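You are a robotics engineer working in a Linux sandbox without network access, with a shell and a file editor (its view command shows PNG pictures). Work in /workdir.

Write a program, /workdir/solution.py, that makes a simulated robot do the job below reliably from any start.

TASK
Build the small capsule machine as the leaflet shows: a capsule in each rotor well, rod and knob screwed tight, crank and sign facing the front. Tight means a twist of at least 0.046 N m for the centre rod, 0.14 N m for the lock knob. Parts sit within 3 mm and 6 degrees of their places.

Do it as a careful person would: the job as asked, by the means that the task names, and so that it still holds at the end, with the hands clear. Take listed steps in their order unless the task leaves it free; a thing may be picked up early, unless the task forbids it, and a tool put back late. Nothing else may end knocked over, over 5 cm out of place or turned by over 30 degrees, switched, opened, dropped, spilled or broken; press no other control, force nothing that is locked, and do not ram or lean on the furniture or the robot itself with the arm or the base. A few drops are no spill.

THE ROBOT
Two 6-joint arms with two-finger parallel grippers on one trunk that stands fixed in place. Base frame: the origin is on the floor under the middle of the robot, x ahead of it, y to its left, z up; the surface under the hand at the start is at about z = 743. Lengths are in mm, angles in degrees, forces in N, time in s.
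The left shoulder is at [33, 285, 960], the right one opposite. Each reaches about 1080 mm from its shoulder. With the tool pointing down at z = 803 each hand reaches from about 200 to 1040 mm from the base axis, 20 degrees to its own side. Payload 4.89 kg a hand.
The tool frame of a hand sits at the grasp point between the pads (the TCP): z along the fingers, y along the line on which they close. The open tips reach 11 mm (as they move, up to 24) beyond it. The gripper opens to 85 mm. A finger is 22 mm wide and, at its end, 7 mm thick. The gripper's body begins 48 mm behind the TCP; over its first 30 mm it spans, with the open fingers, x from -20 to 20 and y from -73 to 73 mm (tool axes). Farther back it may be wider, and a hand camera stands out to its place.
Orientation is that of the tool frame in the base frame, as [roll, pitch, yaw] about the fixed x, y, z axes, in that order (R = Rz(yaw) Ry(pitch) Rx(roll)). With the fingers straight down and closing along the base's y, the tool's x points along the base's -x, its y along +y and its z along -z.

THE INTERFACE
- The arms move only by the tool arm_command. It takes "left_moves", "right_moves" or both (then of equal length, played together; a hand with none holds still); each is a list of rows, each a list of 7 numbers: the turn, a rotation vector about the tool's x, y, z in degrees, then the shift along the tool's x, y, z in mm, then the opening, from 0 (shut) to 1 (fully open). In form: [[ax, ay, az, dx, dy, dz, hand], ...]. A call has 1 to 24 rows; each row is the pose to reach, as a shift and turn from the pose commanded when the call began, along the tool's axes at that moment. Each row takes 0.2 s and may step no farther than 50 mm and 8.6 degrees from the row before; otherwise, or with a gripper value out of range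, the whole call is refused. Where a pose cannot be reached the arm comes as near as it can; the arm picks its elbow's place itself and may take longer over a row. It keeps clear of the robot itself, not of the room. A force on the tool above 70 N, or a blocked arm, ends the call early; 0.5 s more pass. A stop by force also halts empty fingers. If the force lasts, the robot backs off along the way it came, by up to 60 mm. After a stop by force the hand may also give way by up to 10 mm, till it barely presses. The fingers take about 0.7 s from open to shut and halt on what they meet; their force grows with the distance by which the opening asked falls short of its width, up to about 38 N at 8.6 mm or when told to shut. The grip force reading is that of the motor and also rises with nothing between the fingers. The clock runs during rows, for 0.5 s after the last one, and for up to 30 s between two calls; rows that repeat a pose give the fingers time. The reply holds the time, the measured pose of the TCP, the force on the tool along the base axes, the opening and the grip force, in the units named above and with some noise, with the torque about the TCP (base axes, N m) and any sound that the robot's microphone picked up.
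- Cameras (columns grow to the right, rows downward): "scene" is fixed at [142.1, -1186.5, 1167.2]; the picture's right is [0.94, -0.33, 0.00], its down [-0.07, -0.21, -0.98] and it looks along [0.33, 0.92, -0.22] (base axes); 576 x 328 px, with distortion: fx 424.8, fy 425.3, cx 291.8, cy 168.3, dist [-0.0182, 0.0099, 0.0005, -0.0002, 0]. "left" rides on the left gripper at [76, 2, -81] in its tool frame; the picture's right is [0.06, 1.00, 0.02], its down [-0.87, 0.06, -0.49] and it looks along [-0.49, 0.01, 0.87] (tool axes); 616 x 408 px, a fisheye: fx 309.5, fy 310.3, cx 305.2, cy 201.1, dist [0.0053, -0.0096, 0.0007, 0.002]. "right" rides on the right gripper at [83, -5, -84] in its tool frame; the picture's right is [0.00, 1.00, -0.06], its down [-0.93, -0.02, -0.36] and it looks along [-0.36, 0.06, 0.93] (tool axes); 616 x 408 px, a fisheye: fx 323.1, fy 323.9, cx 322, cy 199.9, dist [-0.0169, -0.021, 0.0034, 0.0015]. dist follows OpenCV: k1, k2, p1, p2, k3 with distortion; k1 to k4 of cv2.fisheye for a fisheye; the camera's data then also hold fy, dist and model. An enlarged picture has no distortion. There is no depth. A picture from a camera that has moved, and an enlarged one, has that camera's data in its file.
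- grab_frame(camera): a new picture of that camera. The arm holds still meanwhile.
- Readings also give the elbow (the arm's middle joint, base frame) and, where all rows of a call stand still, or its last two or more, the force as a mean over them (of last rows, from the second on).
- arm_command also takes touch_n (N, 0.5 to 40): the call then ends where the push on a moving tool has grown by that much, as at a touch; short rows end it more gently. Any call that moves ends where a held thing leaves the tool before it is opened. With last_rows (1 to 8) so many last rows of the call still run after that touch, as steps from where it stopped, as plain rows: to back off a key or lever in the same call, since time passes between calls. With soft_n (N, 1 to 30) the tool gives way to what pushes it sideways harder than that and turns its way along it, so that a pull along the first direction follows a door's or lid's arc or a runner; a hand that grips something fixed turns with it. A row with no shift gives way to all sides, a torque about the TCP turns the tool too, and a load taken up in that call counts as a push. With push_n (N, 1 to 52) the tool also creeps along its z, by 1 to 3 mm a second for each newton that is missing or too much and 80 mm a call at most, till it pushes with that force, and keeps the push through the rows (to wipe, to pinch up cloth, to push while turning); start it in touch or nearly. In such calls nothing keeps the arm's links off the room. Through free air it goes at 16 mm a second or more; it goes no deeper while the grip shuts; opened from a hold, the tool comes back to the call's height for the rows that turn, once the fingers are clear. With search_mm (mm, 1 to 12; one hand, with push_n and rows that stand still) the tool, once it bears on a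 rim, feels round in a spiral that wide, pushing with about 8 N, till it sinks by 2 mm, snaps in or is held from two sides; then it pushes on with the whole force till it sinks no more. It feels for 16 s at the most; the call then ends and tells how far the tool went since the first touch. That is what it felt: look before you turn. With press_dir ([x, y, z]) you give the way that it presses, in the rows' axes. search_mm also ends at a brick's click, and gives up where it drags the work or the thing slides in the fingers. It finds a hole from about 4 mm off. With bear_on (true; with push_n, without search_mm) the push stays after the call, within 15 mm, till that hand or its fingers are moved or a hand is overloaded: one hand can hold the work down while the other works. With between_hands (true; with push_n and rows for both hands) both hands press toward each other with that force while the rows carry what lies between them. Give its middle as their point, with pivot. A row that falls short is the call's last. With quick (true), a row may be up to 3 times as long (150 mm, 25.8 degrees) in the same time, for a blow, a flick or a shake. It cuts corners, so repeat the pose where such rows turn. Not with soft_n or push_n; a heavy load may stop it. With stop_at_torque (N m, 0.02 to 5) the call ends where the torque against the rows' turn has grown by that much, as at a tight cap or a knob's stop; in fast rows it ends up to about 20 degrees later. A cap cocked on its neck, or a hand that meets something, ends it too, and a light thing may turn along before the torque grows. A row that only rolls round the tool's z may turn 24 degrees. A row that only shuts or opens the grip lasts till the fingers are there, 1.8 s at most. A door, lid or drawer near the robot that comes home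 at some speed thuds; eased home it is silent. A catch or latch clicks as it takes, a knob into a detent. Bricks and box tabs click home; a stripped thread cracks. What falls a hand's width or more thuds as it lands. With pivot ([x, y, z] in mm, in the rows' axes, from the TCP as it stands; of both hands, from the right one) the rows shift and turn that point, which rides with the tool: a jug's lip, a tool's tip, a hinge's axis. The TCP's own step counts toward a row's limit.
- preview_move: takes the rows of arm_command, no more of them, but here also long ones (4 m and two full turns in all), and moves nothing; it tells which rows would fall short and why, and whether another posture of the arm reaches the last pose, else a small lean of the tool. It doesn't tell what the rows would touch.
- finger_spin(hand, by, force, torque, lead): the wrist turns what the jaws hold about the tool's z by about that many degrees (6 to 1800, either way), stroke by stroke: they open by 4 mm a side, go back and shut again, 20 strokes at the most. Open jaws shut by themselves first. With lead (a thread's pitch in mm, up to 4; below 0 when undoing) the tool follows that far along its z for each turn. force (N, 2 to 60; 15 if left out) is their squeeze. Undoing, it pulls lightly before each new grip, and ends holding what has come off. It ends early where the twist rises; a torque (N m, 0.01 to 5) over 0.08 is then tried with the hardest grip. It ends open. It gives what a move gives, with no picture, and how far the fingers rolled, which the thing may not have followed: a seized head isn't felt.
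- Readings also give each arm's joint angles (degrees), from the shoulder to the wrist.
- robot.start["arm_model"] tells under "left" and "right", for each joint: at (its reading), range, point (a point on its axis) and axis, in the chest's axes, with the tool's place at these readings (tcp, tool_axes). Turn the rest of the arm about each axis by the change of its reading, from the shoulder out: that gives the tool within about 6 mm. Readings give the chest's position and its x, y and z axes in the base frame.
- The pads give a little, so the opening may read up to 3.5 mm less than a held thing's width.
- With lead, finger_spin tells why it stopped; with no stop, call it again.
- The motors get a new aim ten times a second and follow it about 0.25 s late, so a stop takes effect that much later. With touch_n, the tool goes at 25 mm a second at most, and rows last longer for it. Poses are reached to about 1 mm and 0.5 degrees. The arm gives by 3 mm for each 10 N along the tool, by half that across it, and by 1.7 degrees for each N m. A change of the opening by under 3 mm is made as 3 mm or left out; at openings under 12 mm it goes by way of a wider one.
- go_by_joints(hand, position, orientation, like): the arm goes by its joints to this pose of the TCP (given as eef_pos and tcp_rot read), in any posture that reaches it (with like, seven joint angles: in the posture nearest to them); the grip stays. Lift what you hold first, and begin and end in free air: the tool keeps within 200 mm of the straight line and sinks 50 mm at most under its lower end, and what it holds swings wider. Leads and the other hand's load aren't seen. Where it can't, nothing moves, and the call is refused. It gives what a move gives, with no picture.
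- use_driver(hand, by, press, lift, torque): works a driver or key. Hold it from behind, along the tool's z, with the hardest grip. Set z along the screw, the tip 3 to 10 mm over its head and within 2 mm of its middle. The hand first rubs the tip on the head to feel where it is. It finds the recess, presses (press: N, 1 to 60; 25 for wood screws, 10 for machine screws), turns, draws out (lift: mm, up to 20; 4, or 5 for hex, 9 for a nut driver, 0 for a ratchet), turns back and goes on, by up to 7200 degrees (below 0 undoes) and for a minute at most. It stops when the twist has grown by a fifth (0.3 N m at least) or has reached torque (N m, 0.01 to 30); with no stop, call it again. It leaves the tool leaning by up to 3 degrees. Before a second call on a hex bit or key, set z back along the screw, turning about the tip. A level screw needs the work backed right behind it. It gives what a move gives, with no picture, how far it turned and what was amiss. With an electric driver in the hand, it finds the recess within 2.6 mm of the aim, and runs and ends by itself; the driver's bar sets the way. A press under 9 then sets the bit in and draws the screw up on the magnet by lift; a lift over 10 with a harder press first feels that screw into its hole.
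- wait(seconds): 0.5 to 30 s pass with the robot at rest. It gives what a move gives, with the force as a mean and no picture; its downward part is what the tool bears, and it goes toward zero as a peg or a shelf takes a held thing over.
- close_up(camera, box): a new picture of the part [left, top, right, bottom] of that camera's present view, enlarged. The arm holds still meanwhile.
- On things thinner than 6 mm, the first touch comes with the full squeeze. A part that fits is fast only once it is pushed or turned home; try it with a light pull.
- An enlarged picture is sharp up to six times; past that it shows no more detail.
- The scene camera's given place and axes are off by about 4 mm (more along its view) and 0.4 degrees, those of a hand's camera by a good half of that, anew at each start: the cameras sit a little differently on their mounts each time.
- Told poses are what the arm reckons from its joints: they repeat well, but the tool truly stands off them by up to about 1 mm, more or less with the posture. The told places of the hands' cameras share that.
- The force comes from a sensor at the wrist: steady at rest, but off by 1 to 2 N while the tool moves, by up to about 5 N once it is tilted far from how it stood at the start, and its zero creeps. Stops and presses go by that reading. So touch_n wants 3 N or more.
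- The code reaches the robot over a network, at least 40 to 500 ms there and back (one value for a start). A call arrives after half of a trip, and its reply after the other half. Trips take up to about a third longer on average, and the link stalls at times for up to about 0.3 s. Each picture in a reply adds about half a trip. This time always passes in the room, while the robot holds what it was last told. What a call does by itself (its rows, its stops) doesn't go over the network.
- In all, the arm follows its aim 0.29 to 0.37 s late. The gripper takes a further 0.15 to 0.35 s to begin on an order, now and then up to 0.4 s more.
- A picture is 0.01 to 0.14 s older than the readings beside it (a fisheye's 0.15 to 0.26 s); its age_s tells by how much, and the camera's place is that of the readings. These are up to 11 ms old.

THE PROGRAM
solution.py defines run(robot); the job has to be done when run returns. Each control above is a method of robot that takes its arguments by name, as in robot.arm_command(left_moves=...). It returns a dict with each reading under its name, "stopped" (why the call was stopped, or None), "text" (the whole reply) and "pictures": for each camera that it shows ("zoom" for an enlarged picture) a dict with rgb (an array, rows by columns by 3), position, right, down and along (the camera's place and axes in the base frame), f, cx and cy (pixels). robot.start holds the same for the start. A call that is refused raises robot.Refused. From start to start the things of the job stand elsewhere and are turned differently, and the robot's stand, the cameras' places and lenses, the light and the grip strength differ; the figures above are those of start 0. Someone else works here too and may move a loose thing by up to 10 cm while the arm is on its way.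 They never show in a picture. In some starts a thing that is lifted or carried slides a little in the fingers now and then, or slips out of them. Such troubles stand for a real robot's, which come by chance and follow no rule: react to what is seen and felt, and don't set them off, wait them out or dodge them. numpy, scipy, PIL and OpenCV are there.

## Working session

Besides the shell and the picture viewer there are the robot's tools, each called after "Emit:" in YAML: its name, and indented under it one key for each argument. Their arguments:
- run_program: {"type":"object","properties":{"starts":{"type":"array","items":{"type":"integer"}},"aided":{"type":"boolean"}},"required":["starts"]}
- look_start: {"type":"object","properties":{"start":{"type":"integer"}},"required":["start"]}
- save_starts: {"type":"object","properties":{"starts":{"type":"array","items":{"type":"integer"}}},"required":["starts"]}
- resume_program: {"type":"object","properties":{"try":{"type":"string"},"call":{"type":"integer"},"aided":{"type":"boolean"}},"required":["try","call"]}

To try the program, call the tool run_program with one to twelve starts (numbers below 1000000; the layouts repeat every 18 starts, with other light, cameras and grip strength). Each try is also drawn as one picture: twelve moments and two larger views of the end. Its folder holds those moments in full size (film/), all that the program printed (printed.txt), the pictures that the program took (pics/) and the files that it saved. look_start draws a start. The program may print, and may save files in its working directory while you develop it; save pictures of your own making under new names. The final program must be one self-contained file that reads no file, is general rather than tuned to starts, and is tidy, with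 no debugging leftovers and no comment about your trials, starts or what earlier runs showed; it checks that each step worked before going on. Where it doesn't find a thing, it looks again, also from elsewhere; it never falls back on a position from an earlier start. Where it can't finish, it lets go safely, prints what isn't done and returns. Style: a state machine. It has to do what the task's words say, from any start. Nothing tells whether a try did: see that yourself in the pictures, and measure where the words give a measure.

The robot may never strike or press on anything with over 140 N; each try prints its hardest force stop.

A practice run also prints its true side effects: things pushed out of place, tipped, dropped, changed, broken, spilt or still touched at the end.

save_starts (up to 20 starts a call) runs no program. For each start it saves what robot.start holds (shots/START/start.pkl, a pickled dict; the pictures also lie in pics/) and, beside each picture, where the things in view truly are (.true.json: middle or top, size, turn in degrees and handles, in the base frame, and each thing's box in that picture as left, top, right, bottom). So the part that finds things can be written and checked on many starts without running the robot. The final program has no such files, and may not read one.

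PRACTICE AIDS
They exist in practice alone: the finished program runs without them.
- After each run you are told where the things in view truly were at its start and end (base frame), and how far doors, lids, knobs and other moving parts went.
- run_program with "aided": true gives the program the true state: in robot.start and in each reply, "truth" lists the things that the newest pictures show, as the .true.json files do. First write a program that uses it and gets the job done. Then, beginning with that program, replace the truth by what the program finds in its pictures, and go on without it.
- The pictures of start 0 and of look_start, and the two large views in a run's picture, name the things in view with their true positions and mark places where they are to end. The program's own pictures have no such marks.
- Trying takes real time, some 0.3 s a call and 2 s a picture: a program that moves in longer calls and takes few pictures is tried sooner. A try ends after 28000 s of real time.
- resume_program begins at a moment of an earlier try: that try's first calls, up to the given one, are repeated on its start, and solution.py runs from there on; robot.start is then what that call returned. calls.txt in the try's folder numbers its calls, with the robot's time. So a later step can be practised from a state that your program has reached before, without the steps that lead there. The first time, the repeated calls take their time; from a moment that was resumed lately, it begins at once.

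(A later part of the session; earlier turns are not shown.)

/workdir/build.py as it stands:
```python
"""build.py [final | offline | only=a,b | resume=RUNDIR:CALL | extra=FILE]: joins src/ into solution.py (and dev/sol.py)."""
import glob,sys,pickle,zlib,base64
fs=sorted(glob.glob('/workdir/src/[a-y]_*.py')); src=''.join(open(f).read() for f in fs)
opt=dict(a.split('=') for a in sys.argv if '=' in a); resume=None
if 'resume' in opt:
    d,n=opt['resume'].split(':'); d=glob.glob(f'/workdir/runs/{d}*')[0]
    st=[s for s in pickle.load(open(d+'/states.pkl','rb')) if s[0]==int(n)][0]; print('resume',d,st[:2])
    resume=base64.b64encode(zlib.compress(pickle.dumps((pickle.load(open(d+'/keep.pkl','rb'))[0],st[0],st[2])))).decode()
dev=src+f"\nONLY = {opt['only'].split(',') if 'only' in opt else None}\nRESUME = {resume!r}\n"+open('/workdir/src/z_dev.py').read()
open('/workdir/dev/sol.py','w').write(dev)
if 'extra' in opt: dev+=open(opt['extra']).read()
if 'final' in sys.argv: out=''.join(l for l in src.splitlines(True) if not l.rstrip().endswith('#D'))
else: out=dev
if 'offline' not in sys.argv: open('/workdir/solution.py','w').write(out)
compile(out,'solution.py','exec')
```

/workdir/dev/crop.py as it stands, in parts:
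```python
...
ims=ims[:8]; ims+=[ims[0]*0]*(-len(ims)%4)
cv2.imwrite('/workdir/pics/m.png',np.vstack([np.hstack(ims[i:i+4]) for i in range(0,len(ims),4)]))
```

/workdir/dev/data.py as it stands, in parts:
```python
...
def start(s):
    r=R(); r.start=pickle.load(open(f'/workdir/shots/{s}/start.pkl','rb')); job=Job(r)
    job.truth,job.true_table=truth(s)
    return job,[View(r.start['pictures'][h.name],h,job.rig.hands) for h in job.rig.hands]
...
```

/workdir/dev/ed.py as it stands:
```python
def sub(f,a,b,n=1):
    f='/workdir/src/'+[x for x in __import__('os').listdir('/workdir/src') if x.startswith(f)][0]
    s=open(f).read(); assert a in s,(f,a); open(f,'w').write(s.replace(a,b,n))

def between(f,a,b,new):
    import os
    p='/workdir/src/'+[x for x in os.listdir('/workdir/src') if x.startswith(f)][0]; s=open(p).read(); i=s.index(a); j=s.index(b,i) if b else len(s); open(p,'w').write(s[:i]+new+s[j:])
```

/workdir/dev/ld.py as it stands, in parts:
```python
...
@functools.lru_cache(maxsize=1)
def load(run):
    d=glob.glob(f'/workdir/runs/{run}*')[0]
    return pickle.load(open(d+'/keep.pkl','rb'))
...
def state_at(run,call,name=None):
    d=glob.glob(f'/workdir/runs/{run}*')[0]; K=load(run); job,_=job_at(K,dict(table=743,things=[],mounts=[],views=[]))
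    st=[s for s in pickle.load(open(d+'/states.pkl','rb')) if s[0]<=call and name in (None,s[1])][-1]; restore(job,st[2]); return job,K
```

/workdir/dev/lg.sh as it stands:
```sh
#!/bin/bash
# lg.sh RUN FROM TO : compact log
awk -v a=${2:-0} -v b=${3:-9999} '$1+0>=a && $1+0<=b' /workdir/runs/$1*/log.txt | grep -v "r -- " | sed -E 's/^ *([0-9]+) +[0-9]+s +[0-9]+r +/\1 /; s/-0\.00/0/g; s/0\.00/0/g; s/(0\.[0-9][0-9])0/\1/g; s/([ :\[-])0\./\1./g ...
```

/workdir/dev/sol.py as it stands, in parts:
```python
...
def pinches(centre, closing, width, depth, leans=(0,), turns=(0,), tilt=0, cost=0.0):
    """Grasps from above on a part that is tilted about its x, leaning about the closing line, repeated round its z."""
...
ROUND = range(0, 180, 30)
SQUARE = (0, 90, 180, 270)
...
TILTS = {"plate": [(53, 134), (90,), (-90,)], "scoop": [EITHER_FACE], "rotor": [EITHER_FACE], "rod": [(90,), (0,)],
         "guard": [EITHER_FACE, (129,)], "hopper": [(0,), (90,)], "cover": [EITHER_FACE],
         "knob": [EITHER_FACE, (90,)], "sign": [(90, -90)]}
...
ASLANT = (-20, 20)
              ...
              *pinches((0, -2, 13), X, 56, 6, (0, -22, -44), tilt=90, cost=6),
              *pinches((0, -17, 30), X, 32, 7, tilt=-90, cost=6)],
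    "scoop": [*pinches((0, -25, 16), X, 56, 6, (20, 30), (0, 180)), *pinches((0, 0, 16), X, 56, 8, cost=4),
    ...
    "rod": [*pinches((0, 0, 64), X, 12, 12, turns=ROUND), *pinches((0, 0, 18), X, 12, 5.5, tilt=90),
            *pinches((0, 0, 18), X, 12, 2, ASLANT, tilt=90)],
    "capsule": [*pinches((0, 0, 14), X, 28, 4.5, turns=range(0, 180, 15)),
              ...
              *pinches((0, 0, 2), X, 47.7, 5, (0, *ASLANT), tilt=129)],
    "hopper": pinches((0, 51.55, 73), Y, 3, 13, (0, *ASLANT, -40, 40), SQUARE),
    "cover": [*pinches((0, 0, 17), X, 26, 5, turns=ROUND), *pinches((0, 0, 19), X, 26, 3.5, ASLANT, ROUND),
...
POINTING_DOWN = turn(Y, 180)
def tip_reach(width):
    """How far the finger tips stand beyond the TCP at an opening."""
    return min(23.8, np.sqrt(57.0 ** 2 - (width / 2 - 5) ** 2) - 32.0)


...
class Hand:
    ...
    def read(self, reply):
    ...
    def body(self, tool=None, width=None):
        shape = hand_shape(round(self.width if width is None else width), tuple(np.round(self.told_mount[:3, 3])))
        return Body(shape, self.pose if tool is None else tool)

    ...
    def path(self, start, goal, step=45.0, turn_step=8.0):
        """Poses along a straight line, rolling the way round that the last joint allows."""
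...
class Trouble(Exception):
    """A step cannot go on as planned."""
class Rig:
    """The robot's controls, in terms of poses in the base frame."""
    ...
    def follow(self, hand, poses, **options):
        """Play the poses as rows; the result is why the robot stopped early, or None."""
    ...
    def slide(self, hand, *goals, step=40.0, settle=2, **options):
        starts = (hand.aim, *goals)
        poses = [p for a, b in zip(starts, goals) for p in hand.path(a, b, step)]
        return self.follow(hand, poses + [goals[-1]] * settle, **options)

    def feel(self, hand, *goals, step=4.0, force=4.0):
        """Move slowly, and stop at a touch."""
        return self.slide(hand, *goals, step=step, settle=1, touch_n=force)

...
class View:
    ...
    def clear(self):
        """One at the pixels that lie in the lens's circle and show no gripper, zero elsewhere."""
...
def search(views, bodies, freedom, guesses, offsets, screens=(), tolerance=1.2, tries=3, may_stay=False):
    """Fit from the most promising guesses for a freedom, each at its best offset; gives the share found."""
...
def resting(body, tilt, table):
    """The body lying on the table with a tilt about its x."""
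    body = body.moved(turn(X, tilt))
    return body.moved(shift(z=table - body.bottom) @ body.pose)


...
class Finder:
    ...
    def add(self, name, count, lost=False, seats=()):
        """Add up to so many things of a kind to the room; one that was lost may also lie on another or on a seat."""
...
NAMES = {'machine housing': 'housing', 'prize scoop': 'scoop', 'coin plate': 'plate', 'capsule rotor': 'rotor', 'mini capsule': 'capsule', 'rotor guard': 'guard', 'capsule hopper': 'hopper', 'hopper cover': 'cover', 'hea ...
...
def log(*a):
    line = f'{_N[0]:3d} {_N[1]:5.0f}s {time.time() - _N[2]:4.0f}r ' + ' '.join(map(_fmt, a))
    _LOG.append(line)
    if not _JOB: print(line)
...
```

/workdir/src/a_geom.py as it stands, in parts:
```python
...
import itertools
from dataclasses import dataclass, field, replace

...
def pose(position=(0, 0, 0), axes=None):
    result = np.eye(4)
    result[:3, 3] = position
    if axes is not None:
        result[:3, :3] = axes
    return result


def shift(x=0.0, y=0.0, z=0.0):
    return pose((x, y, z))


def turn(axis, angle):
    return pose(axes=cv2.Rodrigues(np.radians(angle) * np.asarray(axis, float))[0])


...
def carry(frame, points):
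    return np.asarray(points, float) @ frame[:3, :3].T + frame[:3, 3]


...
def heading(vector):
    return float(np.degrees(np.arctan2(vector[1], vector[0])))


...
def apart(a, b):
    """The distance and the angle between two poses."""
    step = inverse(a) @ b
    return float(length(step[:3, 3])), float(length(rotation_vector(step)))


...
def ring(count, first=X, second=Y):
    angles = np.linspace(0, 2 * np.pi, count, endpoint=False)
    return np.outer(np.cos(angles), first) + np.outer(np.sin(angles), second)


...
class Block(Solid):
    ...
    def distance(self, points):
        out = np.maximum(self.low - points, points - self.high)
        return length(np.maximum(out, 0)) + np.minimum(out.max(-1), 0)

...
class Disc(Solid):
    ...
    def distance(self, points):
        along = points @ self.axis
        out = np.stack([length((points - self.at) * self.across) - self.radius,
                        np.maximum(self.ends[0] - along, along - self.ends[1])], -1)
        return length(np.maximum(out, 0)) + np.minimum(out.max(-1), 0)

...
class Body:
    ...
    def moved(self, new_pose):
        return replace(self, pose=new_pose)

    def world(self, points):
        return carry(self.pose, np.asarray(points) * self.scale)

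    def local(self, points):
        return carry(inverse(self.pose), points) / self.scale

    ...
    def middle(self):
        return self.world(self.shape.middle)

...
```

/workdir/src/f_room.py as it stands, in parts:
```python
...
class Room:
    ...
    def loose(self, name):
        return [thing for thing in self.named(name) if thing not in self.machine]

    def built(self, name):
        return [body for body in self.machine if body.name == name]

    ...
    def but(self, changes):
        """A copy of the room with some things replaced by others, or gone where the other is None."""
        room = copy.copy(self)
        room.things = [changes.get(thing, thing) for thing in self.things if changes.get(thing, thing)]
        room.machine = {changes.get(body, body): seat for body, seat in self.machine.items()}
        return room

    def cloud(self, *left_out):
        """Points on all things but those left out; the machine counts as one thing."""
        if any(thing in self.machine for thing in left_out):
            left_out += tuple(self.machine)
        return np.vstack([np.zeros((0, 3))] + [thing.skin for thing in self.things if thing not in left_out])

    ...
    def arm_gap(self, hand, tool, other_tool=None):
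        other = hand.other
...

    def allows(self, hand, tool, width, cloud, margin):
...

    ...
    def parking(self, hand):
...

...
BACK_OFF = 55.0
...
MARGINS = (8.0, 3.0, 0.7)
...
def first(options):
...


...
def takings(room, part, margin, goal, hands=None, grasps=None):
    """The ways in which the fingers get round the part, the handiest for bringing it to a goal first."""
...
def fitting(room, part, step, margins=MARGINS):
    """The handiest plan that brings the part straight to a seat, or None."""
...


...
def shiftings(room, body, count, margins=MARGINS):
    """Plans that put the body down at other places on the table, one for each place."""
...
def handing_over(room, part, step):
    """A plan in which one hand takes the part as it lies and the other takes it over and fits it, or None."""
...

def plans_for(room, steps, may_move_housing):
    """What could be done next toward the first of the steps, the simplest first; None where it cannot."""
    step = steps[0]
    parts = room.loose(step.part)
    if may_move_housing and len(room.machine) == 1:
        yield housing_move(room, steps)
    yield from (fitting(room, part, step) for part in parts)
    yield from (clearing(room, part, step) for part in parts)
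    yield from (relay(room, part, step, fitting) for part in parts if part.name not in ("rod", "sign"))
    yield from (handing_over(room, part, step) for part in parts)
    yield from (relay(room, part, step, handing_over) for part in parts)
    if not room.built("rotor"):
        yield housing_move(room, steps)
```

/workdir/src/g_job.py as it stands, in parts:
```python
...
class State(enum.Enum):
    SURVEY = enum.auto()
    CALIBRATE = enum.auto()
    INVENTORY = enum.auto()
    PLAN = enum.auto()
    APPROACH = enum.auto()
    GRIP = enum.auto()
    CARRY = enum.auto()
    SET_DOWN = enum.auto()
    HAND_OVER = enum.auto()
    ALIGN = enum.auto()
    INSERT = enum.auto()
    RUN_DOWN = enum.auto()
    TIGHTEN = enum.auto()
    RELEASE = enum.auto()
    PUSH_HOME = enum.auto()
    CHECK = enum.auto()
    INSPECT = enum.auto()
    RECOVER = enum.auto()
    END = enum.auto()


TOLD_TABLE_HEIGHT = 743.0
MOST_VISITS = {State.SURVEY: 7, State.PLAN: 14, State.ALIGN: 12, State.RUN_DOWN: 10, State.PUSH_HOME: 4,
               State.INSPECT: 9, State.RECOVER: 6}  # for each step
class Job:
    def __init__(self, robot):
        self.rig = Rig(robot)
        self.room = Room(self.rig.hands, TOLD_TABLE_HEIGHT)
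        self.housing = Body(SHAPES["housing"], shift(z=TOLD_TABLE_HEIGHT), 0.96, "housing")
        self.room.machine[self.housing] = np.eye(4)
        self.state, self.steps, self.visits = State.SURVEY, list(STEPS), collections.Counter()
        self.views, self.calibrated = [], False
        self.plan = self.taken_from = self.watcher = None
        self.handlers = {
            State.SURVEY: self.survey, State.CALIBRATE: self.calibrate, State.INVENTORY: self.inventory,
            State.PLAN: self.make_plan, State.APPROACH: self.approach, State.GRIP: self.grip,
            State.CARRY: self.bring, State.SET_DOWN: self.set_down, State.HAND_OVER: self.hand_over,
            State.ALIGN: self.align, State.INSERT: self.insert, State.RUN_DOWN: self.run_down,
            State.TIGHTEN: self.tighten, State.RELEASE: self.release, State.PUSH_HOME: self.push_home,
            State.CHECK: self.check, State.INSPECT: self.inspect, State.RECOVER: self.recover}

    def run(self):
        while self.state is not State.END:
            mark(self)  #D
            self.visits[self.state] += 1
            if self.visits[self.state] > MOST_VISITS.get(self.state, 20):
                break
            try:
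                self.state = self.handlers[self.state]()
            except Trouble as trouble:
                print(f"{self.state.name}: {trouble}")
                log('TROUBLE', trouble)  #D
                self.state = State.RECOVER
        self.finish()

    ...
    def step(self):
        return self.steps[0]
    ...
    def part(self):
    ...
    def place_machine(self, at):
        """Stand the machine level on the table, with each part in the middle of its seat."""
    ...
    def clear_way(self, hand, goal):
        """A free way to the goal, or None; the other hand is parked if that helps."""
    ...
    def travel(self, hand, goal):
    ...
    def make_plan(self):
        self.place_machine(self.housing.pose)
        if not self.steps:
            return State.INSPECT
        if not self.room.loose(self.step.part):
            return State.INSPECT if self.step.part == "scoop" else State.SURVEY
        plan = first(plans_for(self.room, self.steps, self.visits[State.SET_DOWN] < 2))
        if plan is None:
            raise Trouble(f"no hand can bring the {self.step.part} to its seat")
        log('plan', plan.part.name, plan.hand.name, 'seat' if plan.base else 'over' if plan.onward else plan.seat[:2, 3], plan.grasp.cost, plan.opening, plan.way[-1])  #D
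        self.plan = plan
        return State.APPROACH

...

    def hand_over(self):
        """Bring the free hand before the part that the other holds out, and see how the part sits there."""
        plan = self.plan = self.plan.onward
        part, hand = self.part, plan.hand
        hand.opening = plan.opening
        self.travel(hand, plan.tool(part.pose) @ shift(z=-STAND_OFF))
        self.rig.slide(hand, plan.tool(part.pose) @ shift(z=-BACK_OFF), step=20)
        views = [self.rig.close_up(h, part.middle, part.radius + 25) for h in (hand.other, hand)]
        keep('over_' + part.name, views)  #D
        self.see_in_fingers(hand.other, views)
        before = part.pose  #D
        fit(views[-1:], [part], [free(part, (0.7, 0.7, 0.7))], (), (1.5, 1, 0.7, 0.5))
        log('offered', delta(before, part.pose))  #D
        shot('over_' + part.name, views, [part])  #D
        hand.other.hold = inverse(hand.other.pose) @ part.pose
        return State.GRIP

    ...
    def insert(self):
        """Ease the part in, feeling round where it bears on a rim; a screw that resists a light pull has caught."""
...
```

```bash
cd /workdir/dev && cat > mc.py <<'EOF'
"""mc.py SEED PARITY [parts]: drop each carried part at random and see if it can be planned. mc.py redo: the failed cases again."""
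from ld import *
import sys,time,sol,os
sol.log=lambda *a: None
def solve(job):
    room=job.room; trail=[]
    for k in range(4):
        job.place_machine(job.housing.pose)
        p=first(plans_for(room,job.steps,False))
        if p is None: return False,trail
        if p.base or p.onward: return True,trail+['seat' if p.base else 'over']
        trail.append(p.part.name); p.part.pose=p.seat
    return False,trail
def setup(run,call):
    job,K=state_at(run,call,'CARRY')
    for h in job.rig.hands: h.load=None
    return job
if __name__=='__main__':
  if sys.argv[1]=='redo':
    cases=[c for f in sorted(glob.glob('/tmp/mc_*.pkl')) for c in pickle.load(open(f,'rb')) if not c[4] and (len(sys.argv)<4 or c[2] in sys.argv[3].split(','))]
    for run,call,name,P,ok,trail in cases[int(sys.argv[2])::2]:
        job=setup(run,call); job.part.pose=P; t=time.time()
        print(run[-3:],call,name,round(job.part.tilt),job.part.middle[:2].round(),solve(job),round(time.time()-t),flush=True)
    sys.exit()
  rng=np.random.default_rng(int(sys.argv[1])*2+int(sys.argv[2])); out=[]
  runs=[os.path.basename(d) for d in sorted(glob.glob('/workdir/runs/0*')) if os.path.basename(d)[:3] in ('018','019','021','023')]
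  for run in runs[int(sys.argv[2])::2]:
    seen=set()
    for call,state,_ in pickle.load(open(f'/workdir/runs/{run}/states.pkl','rb')):
        if state!='CARRY': continue
        job=setup(run,call); part=job.part; room=job.room
        if part.name in seen or not job.plan.base or len(sys.argv)>3 and part.name not in sys.argv[3].split(','): continue
        seen.add(part.name); cloud=room.cloud(part)
        for k in range(200):
            a,b=part.middle[:2],job.housing.pose[:2,3]; at=a+rng.uniform(0,0.9)*(b-a)+rng.normal(0,60 if part.name in('capsule','rod','knob') else 25,2)
            tilt=rng.choice([t for t in sum(TILTS.get(part.name,[(0,)]),()) if (part.name,t)!=('rod',0)])
            q=resting(part,tilt,room.table); q.pose=turn(Z,rng.uniform(0,360))@q.pose; q.pose=shift(*(at-q.middle[:2]))@q.pose
            if q.distance(cloud)>0.5 and not any(((t.local(q.middle)>t.shape.low)&(t.local(q.middle)<t.shape.high))[:2].all() for t in room.things if t is not part): break
        else: continue
        part.pose=P=q.pose; t=time.time(); ok,trail=solve(job); out.append((run,call,part.name,P,ok,trail))
        print(run[-3:],call,part.name,tilt,at.round(),ok,trail,round(time.time()-t),flush=True)
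        pickle.dump(out,open(f'/tmp/mc_{sys.argv[1]}_{sys.argv[2]}.pkl','wb'))
EOF
sed -i 's/^def load(run):/@functools.lru_cache(maxsize=1)\ndef load(run):/' ld.py
export OMP_NUM_THREADS=1; (timeout 570 python3 mc.py 1 0 > /tmp/a.txt 2>&1 & timeout 570 python3 mc.py 1 1 > /tmp/b.txt 2>&1; wait); cat /tmp/a.txt /tmp/b.txt | wc -l; grep -h -v True /tmp/a.txt /tmp/b.txt
```

```text
129
110 117 rod 90 [849. -47.] False [] 1
112 119 rod 90 [ 678. -137.] False [] 7
118 347 sign -90 [711. -85.] False [] 5
120 106 rod 90 [535. 112.] False [] 2
120 276 knob 90 [505. -51.] False [] 11
122 287 knob 180 [754.  45.] False [] 4
124 46 plate 134 [ 429. -269.] False [] 8
126 46 plate -90 [ 599. -199.] False [] 13
126 228 hopper 90 [ 703. -208.] False [] 2
126 354 sign 90 [ 546. -154.] False [] 4
130 120 rod 90 [ 686. -109.] False [] 4
109 119 rod 90 [550. 152.] False [] 2
109 242 hopper 90 [782.  12.] False [] 2
111 98 rotor 180 [527. -34.] False [] 291
```

```bash
cd /workdir/dev && cat /tmp/a.txt /tmp/b.txt | awk '{k=$3" "$4; n[k]++; if($0~/False/)f[k]++} END{for(k in n) printf "%s %d/%d; ", k, f[k], n[k]}'; echo; cat > t24.py <<'EOF'
from mc import *
cases=[c for f in sorted(glob.glob('/tmp/mc_*.pkl')) for c in pickle.load(open(f,'rb')) if not c[4] and (len(sys.argv)<2 or f'{c[0][-3:]}:{c[1]}' in sys.argv[1:])]
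for run,call,name,P,ok,trail in cases:
    job=setup(run,call); job.part.pose=P; room,part,step=job.room,job.part,job.step
    tk=[sum(1 for _ in takings(room,part,0.7,part.pose,[h])) for h in room.hands]
    near=sorted((round(part.distance(t.skin,200)),t.name) for t in room.things if t is not part)[:3]
    alone=room.but({t:None for t in room.things if t is not part and t.name!='leaflet'})
    nom=room.but({t:None for t in room.machine})
    print(run[-3:],call,name,round(part.tilt),'takings',tk,'w/o machine',sum(1 for _ in takings(nom,part,0.7,part.pose)),'alone',sum(1 for _ in takings(alone,part,0.7,part.pose)),near,flush=True)
EOF
python3 t24.py
```

```text
rod 90 5/13; rotor 0 0/6; scoop 0 0/7; knob 0 0/5; capsule 0 0/13; knob 90 1/4; cover 180 0/8; scoop 180 0/7; cover 0 0/4; hopper 90 2/8; plate -90 1/4; guard 180 0/4; hopper 0 0/5; sign 90 1/4; sign -90 1/8; guard 0 0/9; plate 53 0/4; plate 90 0/2; plate 134 1/4; knob 180 1/3; rotor 180 1/7; 
110 117 rod 90 takings [0, 0] w/o machine 0 alone 0 [(3, 'leaflet'), (70, 'housing'), (95, 'capsule holder')]
112 119 rod 90 takings [0, 0] w/o machine 7 alone 7 [(18, 'housing'), (52, 'scoop'), (60, 'capsule holder')]
118 347 sign -90 takings [0, 0] w/o machine 35 alone 35 [(9, 'housing'), (11, 'sign holder'), (17, 'scoop')]
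120 106 rod 90 takings [0, 0] w/o machine 0 alone 9 [(9, 'capsule holder'), (22, 'housing'), (51, 'scoop')]
120 276 knob 90 takings [0, 0] w/o machine 9 alone 9 [(11, 'housing'), (33, 'scoop'), (40, 'plate')]
122 287 knob 180 takings [0, 0] w/o machine 21 alone 21 [(12, 'housing'), (42, 'scoop'), (57, 'plate')]
124 46 plate 134 takings [0, 0] w/o machine 6 alone 9 [(2, 'housing'), (39, 'sign holder'), (65, 'hopper')]
126 46 plate -90 takings [0, 0] w/o machine 3 alone 3 [(44, 'housing'), (53, 'hopper'), (56, 'cover')]
126 228 hopper 90 takings [0, 0] w/o machine 2 alone 2 [(31, 'housing'), (41, 'cover'), (58, 'rotor')]
126 354 sign 90 takings [0, 0] w/o machine 24 alone 30 [(8, 'sign holder'), (9, 'housing'), (67, 'scoop')]
130 120 rod 90 takings [0, 0] w/o machine 8 alone 12 [(10, 'capsule holder'), (52, 'housing'), (58, 'capsule')]
109 119 rod 90 takings [0, 0] w/o machine 12 alone 12 [(6, 'housing'), (9, 'scoop'), (17, 'capsule holder')]
109 242 hopper 90 takings [0, 0] w/o machine 0 alone 0 [(29, 'cover'), (64, 'housing'), (92, 'rotor')]
111 98 rotor 180 takings [4, 3] w/o machine 14 alone 14 [(3, 'guard'), (9, 'capsule holder'), (16, 'housing')]
```

```bash
cd /workdir/dev && python3 - <<'EOF'
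from ld import *
import os,re
for d in sorted(glob.glob('/workdir/runs/0*')):
    if not os.path.exists(d+'/log.txt'): continue
    L=open(d+'/log.txt').read().split('\n')
    for i,l in enumerate(L):
        if 'TROUBLE' in l and 'slipped' in l:
            g=[k for k in L[:i] if 'r grip ' in k][-1]; name=l.split()[5]
            f=[k for k in L[i:] if 'find '+name+' (' in k]; th=[re.search(r' '+name+r':(\S+)',k) for k in (([k for k in L[:i] if 'r things' in k]or[''])[-1],([k for k in L[i:] if 'r things' in k]or[''])[0])]
            print(os.path.basename(d),name,'dt',int(l.split()[1][:-1])-int(g.split()[1][:-1]),'calls',int(l.split()[0])-int(g.split()[0]),re.findall(r'row \d+',L[i-1]),f[0].split('((')[1][:14] if f else '',[t and t[1] for t in th])
EOF
```

```text
013_start54 slipped dt 6 calls 2 ['row 16']  [None, None]
013_start61 slipped dt 4 calls 2 ['row 4']  [None, None]
014_start85 slipped dt 3 calls 2 ['row 4']  [None, None]
019_start114 plate dt 2 calls 1 ['row 4'] 0.500 53 0) (0 ['602,-170,10/160', '639,-139,9/-98']
019_start114 sign dt 1 calls 1 ['row 4'] 0.430 90 0) (0 ['422,-281,27/109', '873,-599,2/9']
019_start117 guard dt 4 calls 2 ['row 14'] 0.540 0 1) (0. ['648,-272,10/179', '653,-228,10/100']
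019_start118 housing dt 4 calls 2 ['row 10']  [None, None]
021_start122 knob dt 4 calls 2 ['row 8'] 0.330 0 0) (0. ['499,286,11/154', '529,307,10/-148']
021_start123 cover dt 5 calls 2 ['row 16'] 0.530 0 1) (0. ['776,-487,11/-54', '742,-415,11/-75']
023_start129 plate dt 5 calls 2 ['row 8'] 0.360 -90 2) ( ['440,-230,10/152', '486,-106,13/-171']
023_start131 plate dt 3 calls 1 ['row 4'] 0.450 53 0) (0 ['785,-516,10/-24', '810,-493,10/-17']
```

```bash
cd /workdir && sed -n '/^class Shape/,$p' src/a_geom.py
```

```text
class Shape:
    """A union of solids; it tells which of its edges a camera sees."""

    def __init__(self, *solids, clear=False):
        self.solids, self.clear = solids, clear
        self.low = np.min([s.low for s in solids], 0)
        self.high = np.max([s.high for s in solids], 0)
        self.middle = (self.low + self.high) / 2
        self.radius = length(self.high - self.low) / 2

    def skin(self):
        step = 6.0 if self.radius < 200 else 15.0
        points = np.vstack([piece.skin(step) for s in self.solids for piece in (s, *s.holes)])
        near = [self.distance(points + offset) < 0 for offset in itertools.product((-0.3, 0.3), repeat=3)]
        return points[np.any(near, 0) & ~np.all(near, 0)]

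    def creases(self):
        rows = np.vstack([piece.creases() for s in self.solids for piece in (s, *s.holes)])
        points, first, second = rows[:, :3], rows[:, 6:], np.cross(rows[:, 3:6], rows[:, 6:])
        filled = sum(self.distance(points + a * first + b * second) < 0 for a in (-0.2, 0.2) for b in (-0.2, 0.2))
        return rows[filled % 2 == 1, :6]

    def distance(self, points):
        return np.min([np.max([s.distance(points)] + [-h.distance(points) for h in s.holes], 0)
                       for s in self.solids], 0)

    def hides(self, points, eye):
        direction, reach = unit(eye - points), length(eye - points)
        hidden = np.zeros(len(points), bool)
        for solid in () if self.clear else self.solids:
            near, far = solid.span(points, direction, -0.1)
            near, far = np.maximum(near, 0), np.minimum(far, reach)
            met = far > near
            for hole in solid.holes if met.any() else ():
                a, b = hole.span(points, direction, 0.1)
                met &= (a > near) | (b < far)
            hidden |= met
        return hidden

    def all_edges(self, eye):
        return np.vstack([self.creases] + [s.outline(eye) for s in self.solids])

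    def edges(self, eye):
        rows = self.all_edges(eye)
        return rows[~self.hides(rows[:, :3], eye)]


class Wireframe:
    """A shape's edges as a screen: it hides the points that show close to them."""

    def __init__(self, shape):
        self.shape, self.middle, self.radius = shape, shape.middle, shape.radius + 5

    def hides(self, points, eye):
        rays = KDTree(unit(self.shape.edges(eye)[:, :3] - eye))
        return rays.query(unit(points - eye))[0] * length(points - eye) < 3.5


@dataclass(eq=False)
class Body:
    """A shape at a pose and a size in the base frame."""

    shape: Shape
    pose: np.ndarray
    scale: float = 1.0
    name: str = ""

    def moved(self, new_pose):
        return replace(self, pose=new_pose)

    def world(self, points):
        return carry(self.pose, np.asarray(points) * self.scale)

    def local(self, points):
        return carry(inverse(self.pose), points) / self.scale

    @property
    def middle(self):
        return self.world(self.shape.middle)

    @property
    def radius(self):
        return self.shape.radius * self.scale

    @property
    def tilt(self):
        return heading((self.pose[2, 2], self.pose[2, 1]))

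    @property
    def bottom(self):
        return self.skin[:, 2].min()

    @property
    def skin(self):
        return self.world(self.shape.skin)

    def distance(self, points, limit=60.0):
        """The least distance to any of the points, up to the limit."""
        points = self.local(points)
        points = points[((points > self.shape.low - limit) & (points < self.shape.high + limit)).all(1)]
        return min(limit, self.shape.distance(points).min() * self.scale) if len(points) else limit

    def hides(self, points, eye):
        return self.shape.hides(self.local(points), self.local(eye))
```

```bash
cd /workdir && cat > /tmp/e6.py <<'EOF'
import sys; sys.path.insert(0,'/workdir/dev')
from ed import *
sub('a','dataclass, field, replace','dataclass, replace')
sub('b','''              *pinches((0, -17, 30), X, 32, 7, tilt=-90, cost=6)],''','''              *pinches((0, -17, 30), X, 32, 7, tilt=-90, cost=6),
              *pinches((0, -17, 30), Z, 8, 4, (0, *ASLANT), tilt=-90, cost=9)],''')
sub('b','''            *pinches((0, 0, 18), X, 12, 2, ASLANT, tilt=90)],''','''            *pinches((0, 0, 18), X, 12, 2, ASLANT, tilt=90), *pinches((0, 0, 70), X, 12, 5.5, tilt=90, cost=5)],''')
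sub('f','''def plans_for(room''','''SHOVING_WIDTH = 6.0


def strokes(room, body, way, reach):
    """Hands with the tool poses at which the nearly shut fingers come down behind a body, push it and rise again."""
    cloud, skin = room.cloud(body), body.skin
    behind = body.middle - way * ((body.middle - skin) @ way).max()
    height = room.table + (40 if body in room.machine else 1.2)
    leans = [np.zeros(3), *(20 * ring(8)), *(40 * ring(8))]
    for lean, roll, hand in itertools.product(leans, (0, 180, 90, -90), room.hands):
        tool = pose(behind) @ turn(Z, heading(way)) @ turn(lean, 1) @ turn(Z, roll) @ POINTING_DOWN
        tool = tool @ shift(z=-tip_reach(SHOVING_WIDTH))
        tool = pose((height - hand.body(tool, SHOVING_WIDTH).bottom) * Z - 20 * way) @ tool
        line = [pose(along * way) @ tool for along in np.linspace(0, reach + 8, 5)]
        tools = [line[0] @ shift(z=-BACK_OFF), *line, pose(-10 * way) @ line[-1] @ shift(z=-BACK_OFF)]
        if (all(room.allows(hand, tool, SHOVING_WIDTH, cloud, 1.5) for tool in tools)
                and all(hand.body(tool, SHOVING_WIDTH).distance(room.cloud()) > 2 for tool in tools[:2])
                and room.arm_gap(hand, tools[0], room.parking(hand.other)) > 15):
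            yield hand, tools


def shove(room, part, step):
    """A stroke that slides a hemmed-in part, or the machine beside it, so far that the part can be fitted, or None."""
    axes = room.built("housing")[0].pose[:3, :3].T
    options = [(list(room.machine), way) for way in (axes[0], -axes[0], -axes[1])]
    options += [([part], way) for way in ring(16, *axes[:2]) if part.bottom < room.table + 5]
    for reach, (group, way) in itertools.product((40, 75, 110, 150), options):
        cloud = room.cloud(group[0])
        stages = [{body: body.moved(pose(along * way) @ body.pose) for body in group}
                  for along in np.linspace(0, reach, 8)]
        gaps = [min(body.distance(cloud, 9) for body in stage.values()) for stage in stages]
        after, there = room.but(stages[-1]), stages[-1].get(part, part)
        inside = (room.borders[:, 3] - stages[-1][group[0]].skin @ room.borders[:, :3].T).min()
        if min(gaps) > gaps[0] - 1 and inside > 30 and first(takings(after, there, MARGINS[1], there.pose)):
            stroke = first(strokes(room, group[0], way, reach))
            if stroke and (fitting(after, there, step) or handing_over(after, there, step)):
                return stroke
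    return None


def plans_for(room''')
sub('g','''    HAND_OVER = enum.auto()
''','''    SHOVE = enum.auto()
    HAND_OVER = enum.auto()
''')
sub('g','''        if plan is None:
            raise Trouble(f"no hand can bring the {self.step.part} to its seat")
''','''        if plan is None:
            return State.SHOVE
''')
sub('g','''    def hand_over(self):''','''    def make_room(self):
        """Part a thing that the fingers cannot get round from what is in their way, then look again."""
        stroke = first(shove(self.room, part, self.step) for part in self.room.loose(self.step.part))
        if stroke is None:
            raise Trouble(f"no hand can bring the {self.step.part} to its seat")
        hand, (above, *line, away) = stroke
        log('shove', hand.name, line[0][:3, 3], line[-1][:3, 3], line[0][:3, 2])  #D
        hand.opening = SHOVING_WIDTH
        self.travel(hand, above)
        if self.rig.feel(hand, line[0], step=5) and apart(hand.pose, line[0])[0] > 3:
            away = above
        else:
            self.rig.feel(hand, line[-1], step=5, force=12)
        self.rig.slide(hand, away, step=15)
        return State.SURVEY

    def hand_over(self):''')
between('g','''            State.CARRY: self.bring,''','''
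    def run(self):''','''            State.CARRY: self.bring, State.SET_DOWN: self.set_down, State.SHOVE: self.make_room,
            State.HAND_OVER: self.hand_over, State.ALIGN: self.align, State.INSERT: self.insert,
            State.RUN_DOWN: self.run_down, State.TIGHTEN: self.tighten, State.RELEASE: self.release,
            State.PUSH_HOME: self.push_home, State.CHECK: self.check, State.INSPECT: self.inspect,
            State.RECOVER: self.recover}
''')
sub('g','State.SURVEY: 7','State.SURVEY: 9')
EOF
python3 /tmp/e6.py; python3 build.py offline; cd dev; python3 - <<'EOF'
s=open('mc.py').read()
s=s.replace("        if p is None: return False,trail\n","""        if p is None:
            t=time.time(); s=shove(room,job.part,job.step)
            return False,trail+[s and ('SHOVE','machine' if s[1][1][2,3]>room.table+45 else 'part',round(apart(s[1][1],s[1][-2])[0]),round(np.degrees(np.arccos(-s[1][1][2,2])))),round(time.time()-t)]
""")
open('mc.py','w').write(s)
EOF
export OMP_NUM_THREADS=1; (timeout 570 python3 mc.py redo 0 > /tmp/a.txt 2>&1 & timeout 570 python3 mc.py redo 1 > /tmp/b.txt 2>&1; wait); cat /tmp/a.txt /tmp/b.txt
```

```text
110 117 rod 90 [849. -47.] (False, [None, 1]) 3
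118 347 sign -90 [711. -85.] (False, [('SHOVE', 'machine', 48, 20), 2]) 7
120 276 knob 90 [505. -51.] (False, [('SHOVE', 'part', 48, 40), 3]) 13
124 46 plate 134 [ 429. -269.] (False, [('SHOVE', 'machine', 48, 0), 1]) 9
126 228 hopper 90 [ 703. -208.] (False, [None, 2]) 4
130 120 rod 90 [ 686. -109.] (False, [None, 7]) 12
109 242 hopper 90 [782.  12.] (False, [('SHOVE', 'part', 83, 20), 1]) 3
112 119 rod 90 [ 678. -137.] (False, [None, 9]) 18
120 106 rod 90 [535. 112.] (False, [None, 2]) 4
122 287 knob 180 [754.  45.] (False, [('SHOVE', 'machine', 48, 20), 1]) 6
126 46 plate -90 [ 599. -199.] (True, ['over']) 14
126 354 sign 90 [ 546. -154.] (False, [('SHOVE', 'machine', 48, 20), 2]) 6
109 119 rod 90 [550. 152.] (False, [None, 1]) 4
111 98 rotor 180 [527. -34.] (False, [('SHOVE', 'machine', 118, 20), 54]) 342
```

```bash
cd /workdir/dev && cat > t25.py <<'EOF'
from mc import *
cases=[c for f in sorted(glob.glob('/tmp/mc_*.pkl')) for c in pickle.load(open(f,'rb')) if not c[4] and f'{c[0][-3:]}:{c[1]}' in sys.argv[1:]]
ims=[]
for run,call,name,P,ok,trail in cases:
    job=setup(run,call); job.part.pose=P; room,part,step=job.room,job.part,job.step
    im=np.full((400,400,3),255,np.uint8); im[0]=im[:,0]=0
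    for t in room.things:
        for p in t.skin-part.middle: cv2.circle(im,(int(200-p[1]*.8),int(200-p[0]*.8)),1,(0,0,255) if t is part else (150,150,0) if t in room.machine else (120,120,120),-1)
    cv2.putText(im,f'{run[-3:]}:{call}',(5,15),0,0.5,(0,0,0)); ims.append(im)
ims+=[ims[0]*0]*(-len(ims)%3)
cv2.imwrite('/workdir/pics/m.png',np.vstack([np.hstack(ims[i:i+3]) for i in range(0,len(ims),3)]))
EOF
python3 t25.py 110:117 130:120 112:119 120:106 109:119 126:228
```

```text
(no output)
```

View /workdir/pics/m.png

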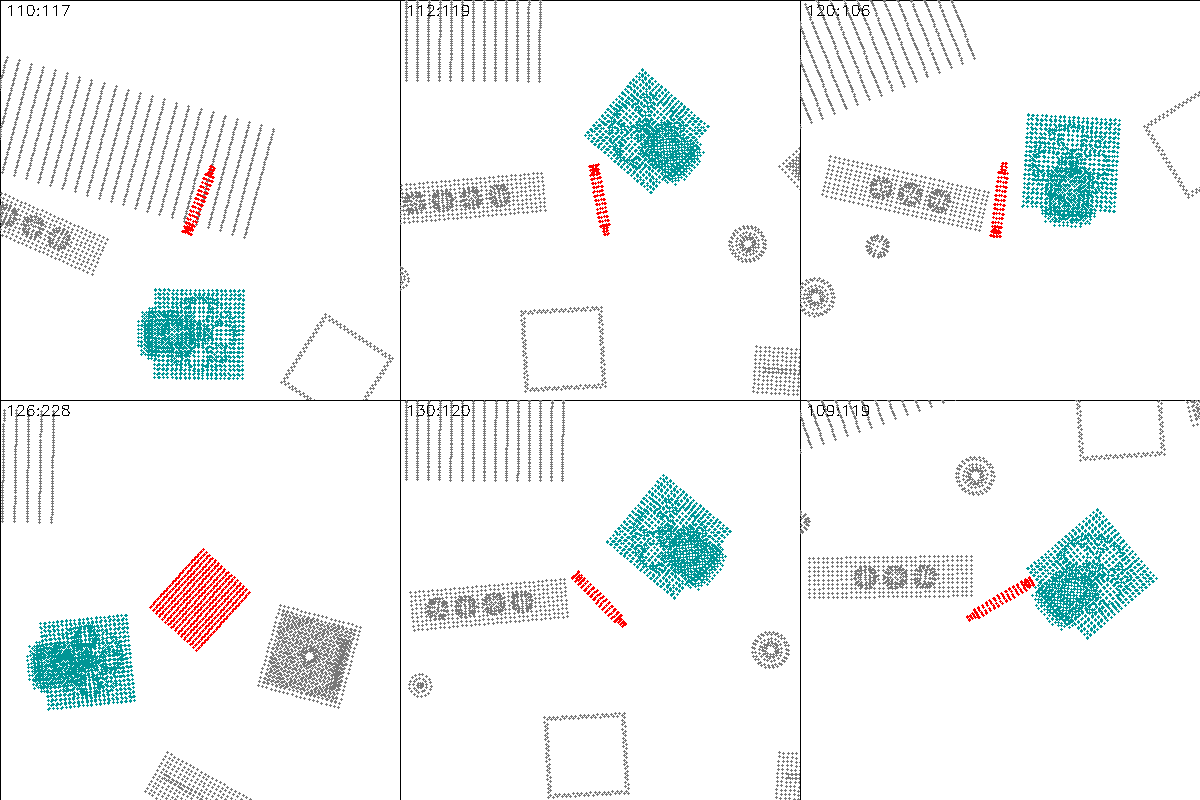

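```bash
cd /workdir && cat > /tmp/e7.py <<'EOF'
import sys; sys.path.insert(0,'/workdir/dev')
from ed import *
between('b','''    "rod": [*pinches((0, 0, 64)''','''    "capsule": [*pinches''','''    "rod": [*pinches((0, 0, 64), X, 12, 12, turns=ROUND),
            *[grasp for z in (18, 40, 70) for depth, leans in ((5.5, (0,)), (2, ASLANT), (-2, (-40, 40)))
              for grasp in pinches((0, 0, z), X, 12, depth, leans, tilt=90, cost=z / 5)]],
''')
EOF
python3 /tmp/e7.py; python3 build.py offline; cd dev; cat > t26.py <<'EOF'
from mc import *
cases=[c for f in sorted(glob.glob('/tmp/mc_*.pkl')) for c in pickle.load(open(f,'rb')) if not c[4] and f'{c[0][-3:]}:{c[1]}' in sys.argv[1:]]
for run,call,name,P,ok,trail in cases:
    job=setup(run,call); job.part.pose=P; room,part,step=job.room,job.part,job.step
    print(run[-3:],'takings',[(p.hand.name[0],round(p.grasp.tips[2,3])) for p in takings(room,part,.7,part.pose)],'shiftings',len(list(shiftings(room,part,2))))
    axes=job.housing.pose[:3,:3].T; out=[]
    options=[(list(room.machine),w) for w in (axes[0],-axes[0],-axes[1])]+[([part],w) for w in ring(16,*axes[:2])]
    for group,way in options:
      s=''
      for reach in (40,75,110,150):
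        cloud=room.cloud(group[0]); stages=[{b:b.moved(pose(a*way)@b.pose) for b in group} for a in np.linspace(0,reach,8)]
        gaps=[min(b.distance(cloud,9) for b in st.values()) for st in stages]; after,there=room.but(stages[-1]),stages[-1].get(part,part)
        inside=(room.borders[:,3]-stages[-1][group[0]].skin@room.borders[:,:3].T).min()
        s+='g' if min(gaps)<=gaps[0]-1 else 'i' if inside<=30 else 't' if not first(takings(after,there,3,there.pose)) else 's' if not first(strokes(room,group[0],way,reach)) else 'h' if not (fitting(after,there,step) or handing_over(after,there,step)) else '+'
      out.append(f'{heading(way):.0f}:{s}')
    print(' '.join(out)); print(solve(job),flush=True)
EOF
export OMP_NUM_THREADS=1; (timeout 570 python3 t26.py 130:120 112:119 126:228 > /tmp/a.txt 2>&1 & timeout 570 python3 t26.py 120:106 109:119 > /tmp/b.txt 2>&1; wait); cat /tmp/a.txt /tmp/b.txt
```

```text
112 takings [('l', 19), ('l', 19), ('l', 41), ('l', 41), ('r', 71), ('l', 69), ('l', 69), ('l', 71), ('l', 71)] shiftings 18
-41:tttt 139:gggg -131:ttgg -41:gggg -18:gggg 4:gggg 27:gggg 49:ttgg 72:tggg 94:tggg 117:tggg 139:tggg 162:ttgg -176:ttgg -153:tttt -131:tttt -108:gggg -86:gggg -63:gggg
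(True, ['rod', 'over'])
126 takings [] shiftings 0
-174:ttgg 6:tttg 96:tttt -174:ttgg -152:tggg -129:gggg -107:gggg -84:tggg -62:ttgg -39:tttt -17:tttt 6:tttt 28:tttt 51:tttt 73:tggg 96:gggg 118:gggg 141:gggg 163:tggg
(False, [None, 2])
130 takings [] shiftings 0
-40:tttt 140:tggg -130:ttgg -40:tggg -17:tggg 5:tggg 28:tttg 50:gggg 73:gggg 95:gggg 118:gggg 140:gggg 163:gggg -175:ttgg -152:tttt -130:tttt -107:tttg -85:tggg -62:tggg
(False, [None, 15])
120 takings [] shiftings 0
-93:gggg 87:gggg 177:tttt -93:gggg -71:gggg -48:gggg -26:gggg -3:gggg 19:gggg 42:gggg 64:gggg 87:gggg 109:gggg 132:gggg 154:gggg 177:tttt -161:gggg -138:gggg -116:gggg
(False, [None, 4])
109 takings [('l', 19), ('l', 19), ('l', 40), ('l', 39), ('r', 40), ('r', 19), ('l', 39), ('r', 19), ('l', 41), ('l', 41), ('r', 39), ('r', 39), ('r', 41), ('r', 41)] shiftings 24
-139:ttti 41:gggg 131:gggg -139:gggg -117:gggg -94:gggg -72:gggg -49:gggg -27:gggg -4:gggg 18:gggg 41:gggg 63:gggg 86:gggg 108:tggg 131:tttt 153:ggtt 176:gggg -162:gggg
(True, ['rod', 'over'])
```

```bash
cd /workdir && cat > /tmp/e8.py <<'EOF'
import sys; sys.path.insert(0,'/workdir/dev')
from ed import *
sub('f','first(takings(after, there, MARGINS[1], there.pose))','first(takings(after, there, MARGINS[-1], there.pose))')
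sub('b','''    "hopper": pinches((0, 51.55, 73), Y, 3, 13, (0, *ASLANT, -40, 40), SQUARE),''','''    "hopper": [*pinches((0, 51.55, 73), Y, 3, 13, (0, *ASLANT, -40, 40), SQUARE),
               *pinches((0, 51.55, 12), Y, 3, 13, (-40, 40), SQUARE, tilt=180)],''')
EOF
python3 /tmp/e8.py; python3 build.py offline; cd dev; sed -i 's/takings(after,there,3,/takings(after,there,.7,/' t26.py
export OMP_NUM_THREADS=1; (timeout 570 python3 t26.py 130:120 126:228 > /tmp/a.txt 2>&1 & timeout 570 python3 t26.py 120:106 > /tmp/b.txt 2>&1; wait); cat /tmp/a.txt /tmp/b.txt
```

```text
126 takings [('r', 22), ('r', 22), ('r', 22), ('r', 22)] shiftings 18
-174:++gg 6:+++g 96:++++ -174:++gg -152:+ggg -129:gggg -107:gggg -84:sggg -62:ssgg -39:ssss -17:++++ 6:++++ 28:++++ 51:++++ 73:+ggg 96:gggg 118:gggg 141:gggg 163:+ggg
(True, ['hopper', 'seat'])
130 takings [] shiftings 0
-40:++++ 140:tggg -130:++gg -40:tggg -17:tggg 5:+ggg 28:+++g 50:gggg 73:gggg 95:gggg 118:gggg 140:gggg 163:gggg -175:++gg -152:++++ -130:ssss -107:sssg -85:tggg -62:tggg
(False, [('SHOVE', 'machine', 48, 20), 2])
120 takings [] shiftings 0
-93:gggg 87:gggg 177:tthh -93:gggg -71:gggg -48:gggg -26:gggg -3:gggg 19:gggg 42:gggg 64:gggg 87:gggg 109:gggg 132:gggg 154:gggg 177:++++ -161:gggg -138:gggg -116:gggg
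(False, [('SHOVE', 'part', 48, 0), 3])
```

```bash
cd /workdir && n=$(grep "TROUBLE the sign slipped" runs/019_start114/log.txt | awk '{print $1}'); dev/lg.sh 019_start114 $((n-1)) 999 200 | grep -v -E "holder \(|machine|in hand" | head -30
```

```text
349 grip 2.9 2.8 [.38 .35 -.32] [.20 -.20 -.70]
350 > arm_command (stopped in row 4 (right hand): the held thing left the tool; the commanded pose is now the measured one)
350 TROUBLE the sign slipped out of the fingers
366 housing .625 ([557.37 -17.64 736.14] 30.7 .936)
366 find sign ((0.43 90 0) (0.38 90 0) (0.38 90 0) (0.38 90 0))
366 things leaflet:802,345,133/-88 capsule_holder:574,323,7/-67 sign_holder:411,-244,8/109 sign:873,-599,2/9
366 plan sign right over 00 74.2 [0 0 0]
371 hover (0.474 .283 .385 .29 .22 .136 .218 .134) .34 [4.71 -.19 -2.89 0 -.27 0]
371 TROUBLE the sign is not where it was
387 housing .499 ([557.55 -17.42 736.00] 30.8 .936)
387 find sign ((0.44 0 4) (0.42 90 -1) (0.37 90 0) (0.36 90 -1))
387 things leaflet:802,345,133/-88 capsule_holder:574,323,7/-67 sign_holder:410,-244,8/109 sign:422,-281,28/107
387 plan sign right seat 00 20.8 [0 0 0]
392 hover (0.762 .042 .321 .026) .724 [.26 -2.64 -.35 0 0 2.13]
395 grip 2.9 2.8 [.37 -.13 -.15] [.20 -.40 -.60]
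404 insert .451 [-.17 -.04 .45] [.10 -.30 -.30]
408 SEATED sign .892 .755 [-.19 .08 -.02 .08 .14 .07]
411 SEATED scoop .896 .533 [1.11 .35 -2.05 0 0 0]
413 end; left to do: () cpu 196.5
```

```bash
cd /workdir && cat > dev/x_drop2.py <<'EOF'
_run = run; _bring = Job.bring; _set_down = Job.set_down
def fitting(*a, **k): return True
def run(robot):
    global ONLY
    rng = np.random.default_rng(int(robot.start['pictures']['left']['rgb'].sum()))
    ONLY = ['rod', 'sign', 'plate', str(rng.choice(['hopper', 'hopper', 'scoop', 'rotor', 'knob', 'cover', 'guard']))]; dropped = set()
    def nxt(self, result):
        log('RESULT', self.step.part, result); self.steps.pop(0); self.visits = collections.Counter(); return State.PLAN
    def make_plan(self):
        self.place_machine(self.housing.pose)
        if not self.steps: return State.END
        if self.visits[State.SURVEY] > 3: return nxt(self, 'FAILED')
        part = first(self.room.loose(self.step.part))
        if part is None: return State.SURVEY
        plan = first(shiftings(self.room, part, 2))
        if plan is None: return State.SHOVE
        self.plan = plan
        return State.APPROACH
    def bring(self):
        hand, part = self.plan.hand, self.part
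        if part.name in dropped: return _bring(self)
        dropped.add(part.name)
        at = self.housing.world((0, 0, dict(plate=130, scoop=130, hopper=210, rod=130, rotor=130).get(part.name, 200)))
        way = self.clear_way(hand, pose(at - part.pose[:3, 3]) @ hand.aim) or [shift(z=100) @ hand.aim]
        poses = [hand.aim] + [p for a, b in zip([hand.aim] + way, way) for p in hand.path(a, b, 20)]
        k = int(rng.integers(1, max(2, min(len(poses) - 6, 12)))); hand.load = None
        self.rig.follow(hand, poses[:k]); hand.opening = min(85, hand.width + 9); self.rig.follow(hand, poses[k:k + 3])
        log('DROP', part.name, carry(hand.pose @ hand.hold, part.shape.middle) - self.room.table * Z)
        return State.RECOVER
    def set_down(self):
        _set_down(self); return nxt(self, 'ok')
    Job.bring = bring; Job.make_plan = make_plan; Job.set_down = set_down
    _audit = audit
    def audit2(job):
        _audit(job); log('truth', [(t['centre'][:2], round(t['centre'][2] - job.room.table), t['tilt'], t['yaw']) for t in _TRUTH['all'].values() if NAMES[t['name']] == job.step.part][-1:], [(b.middle - job.room.table * Z).round() for b in job.room.loose(job.step.part)]); _TRUTH['all'].clear()
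    globals()['audit'] = audit2; _TRUTH['all'] = {}; _frame = Rig.frame
    def frame(self, hand):
        v = _frame(self, hand); _TRUTH['all'].update({(t['name'], *t['centre']): t for t in _TRUTH.get('last') or () if t['name'] in NAMES}); return v
    Rig.frame = frame
    globals()['print'] = lambda *a: None
    _run(robot)
EOF
python3 build.py extra=dev/x_drop2.py
```

```text
(no output)
```

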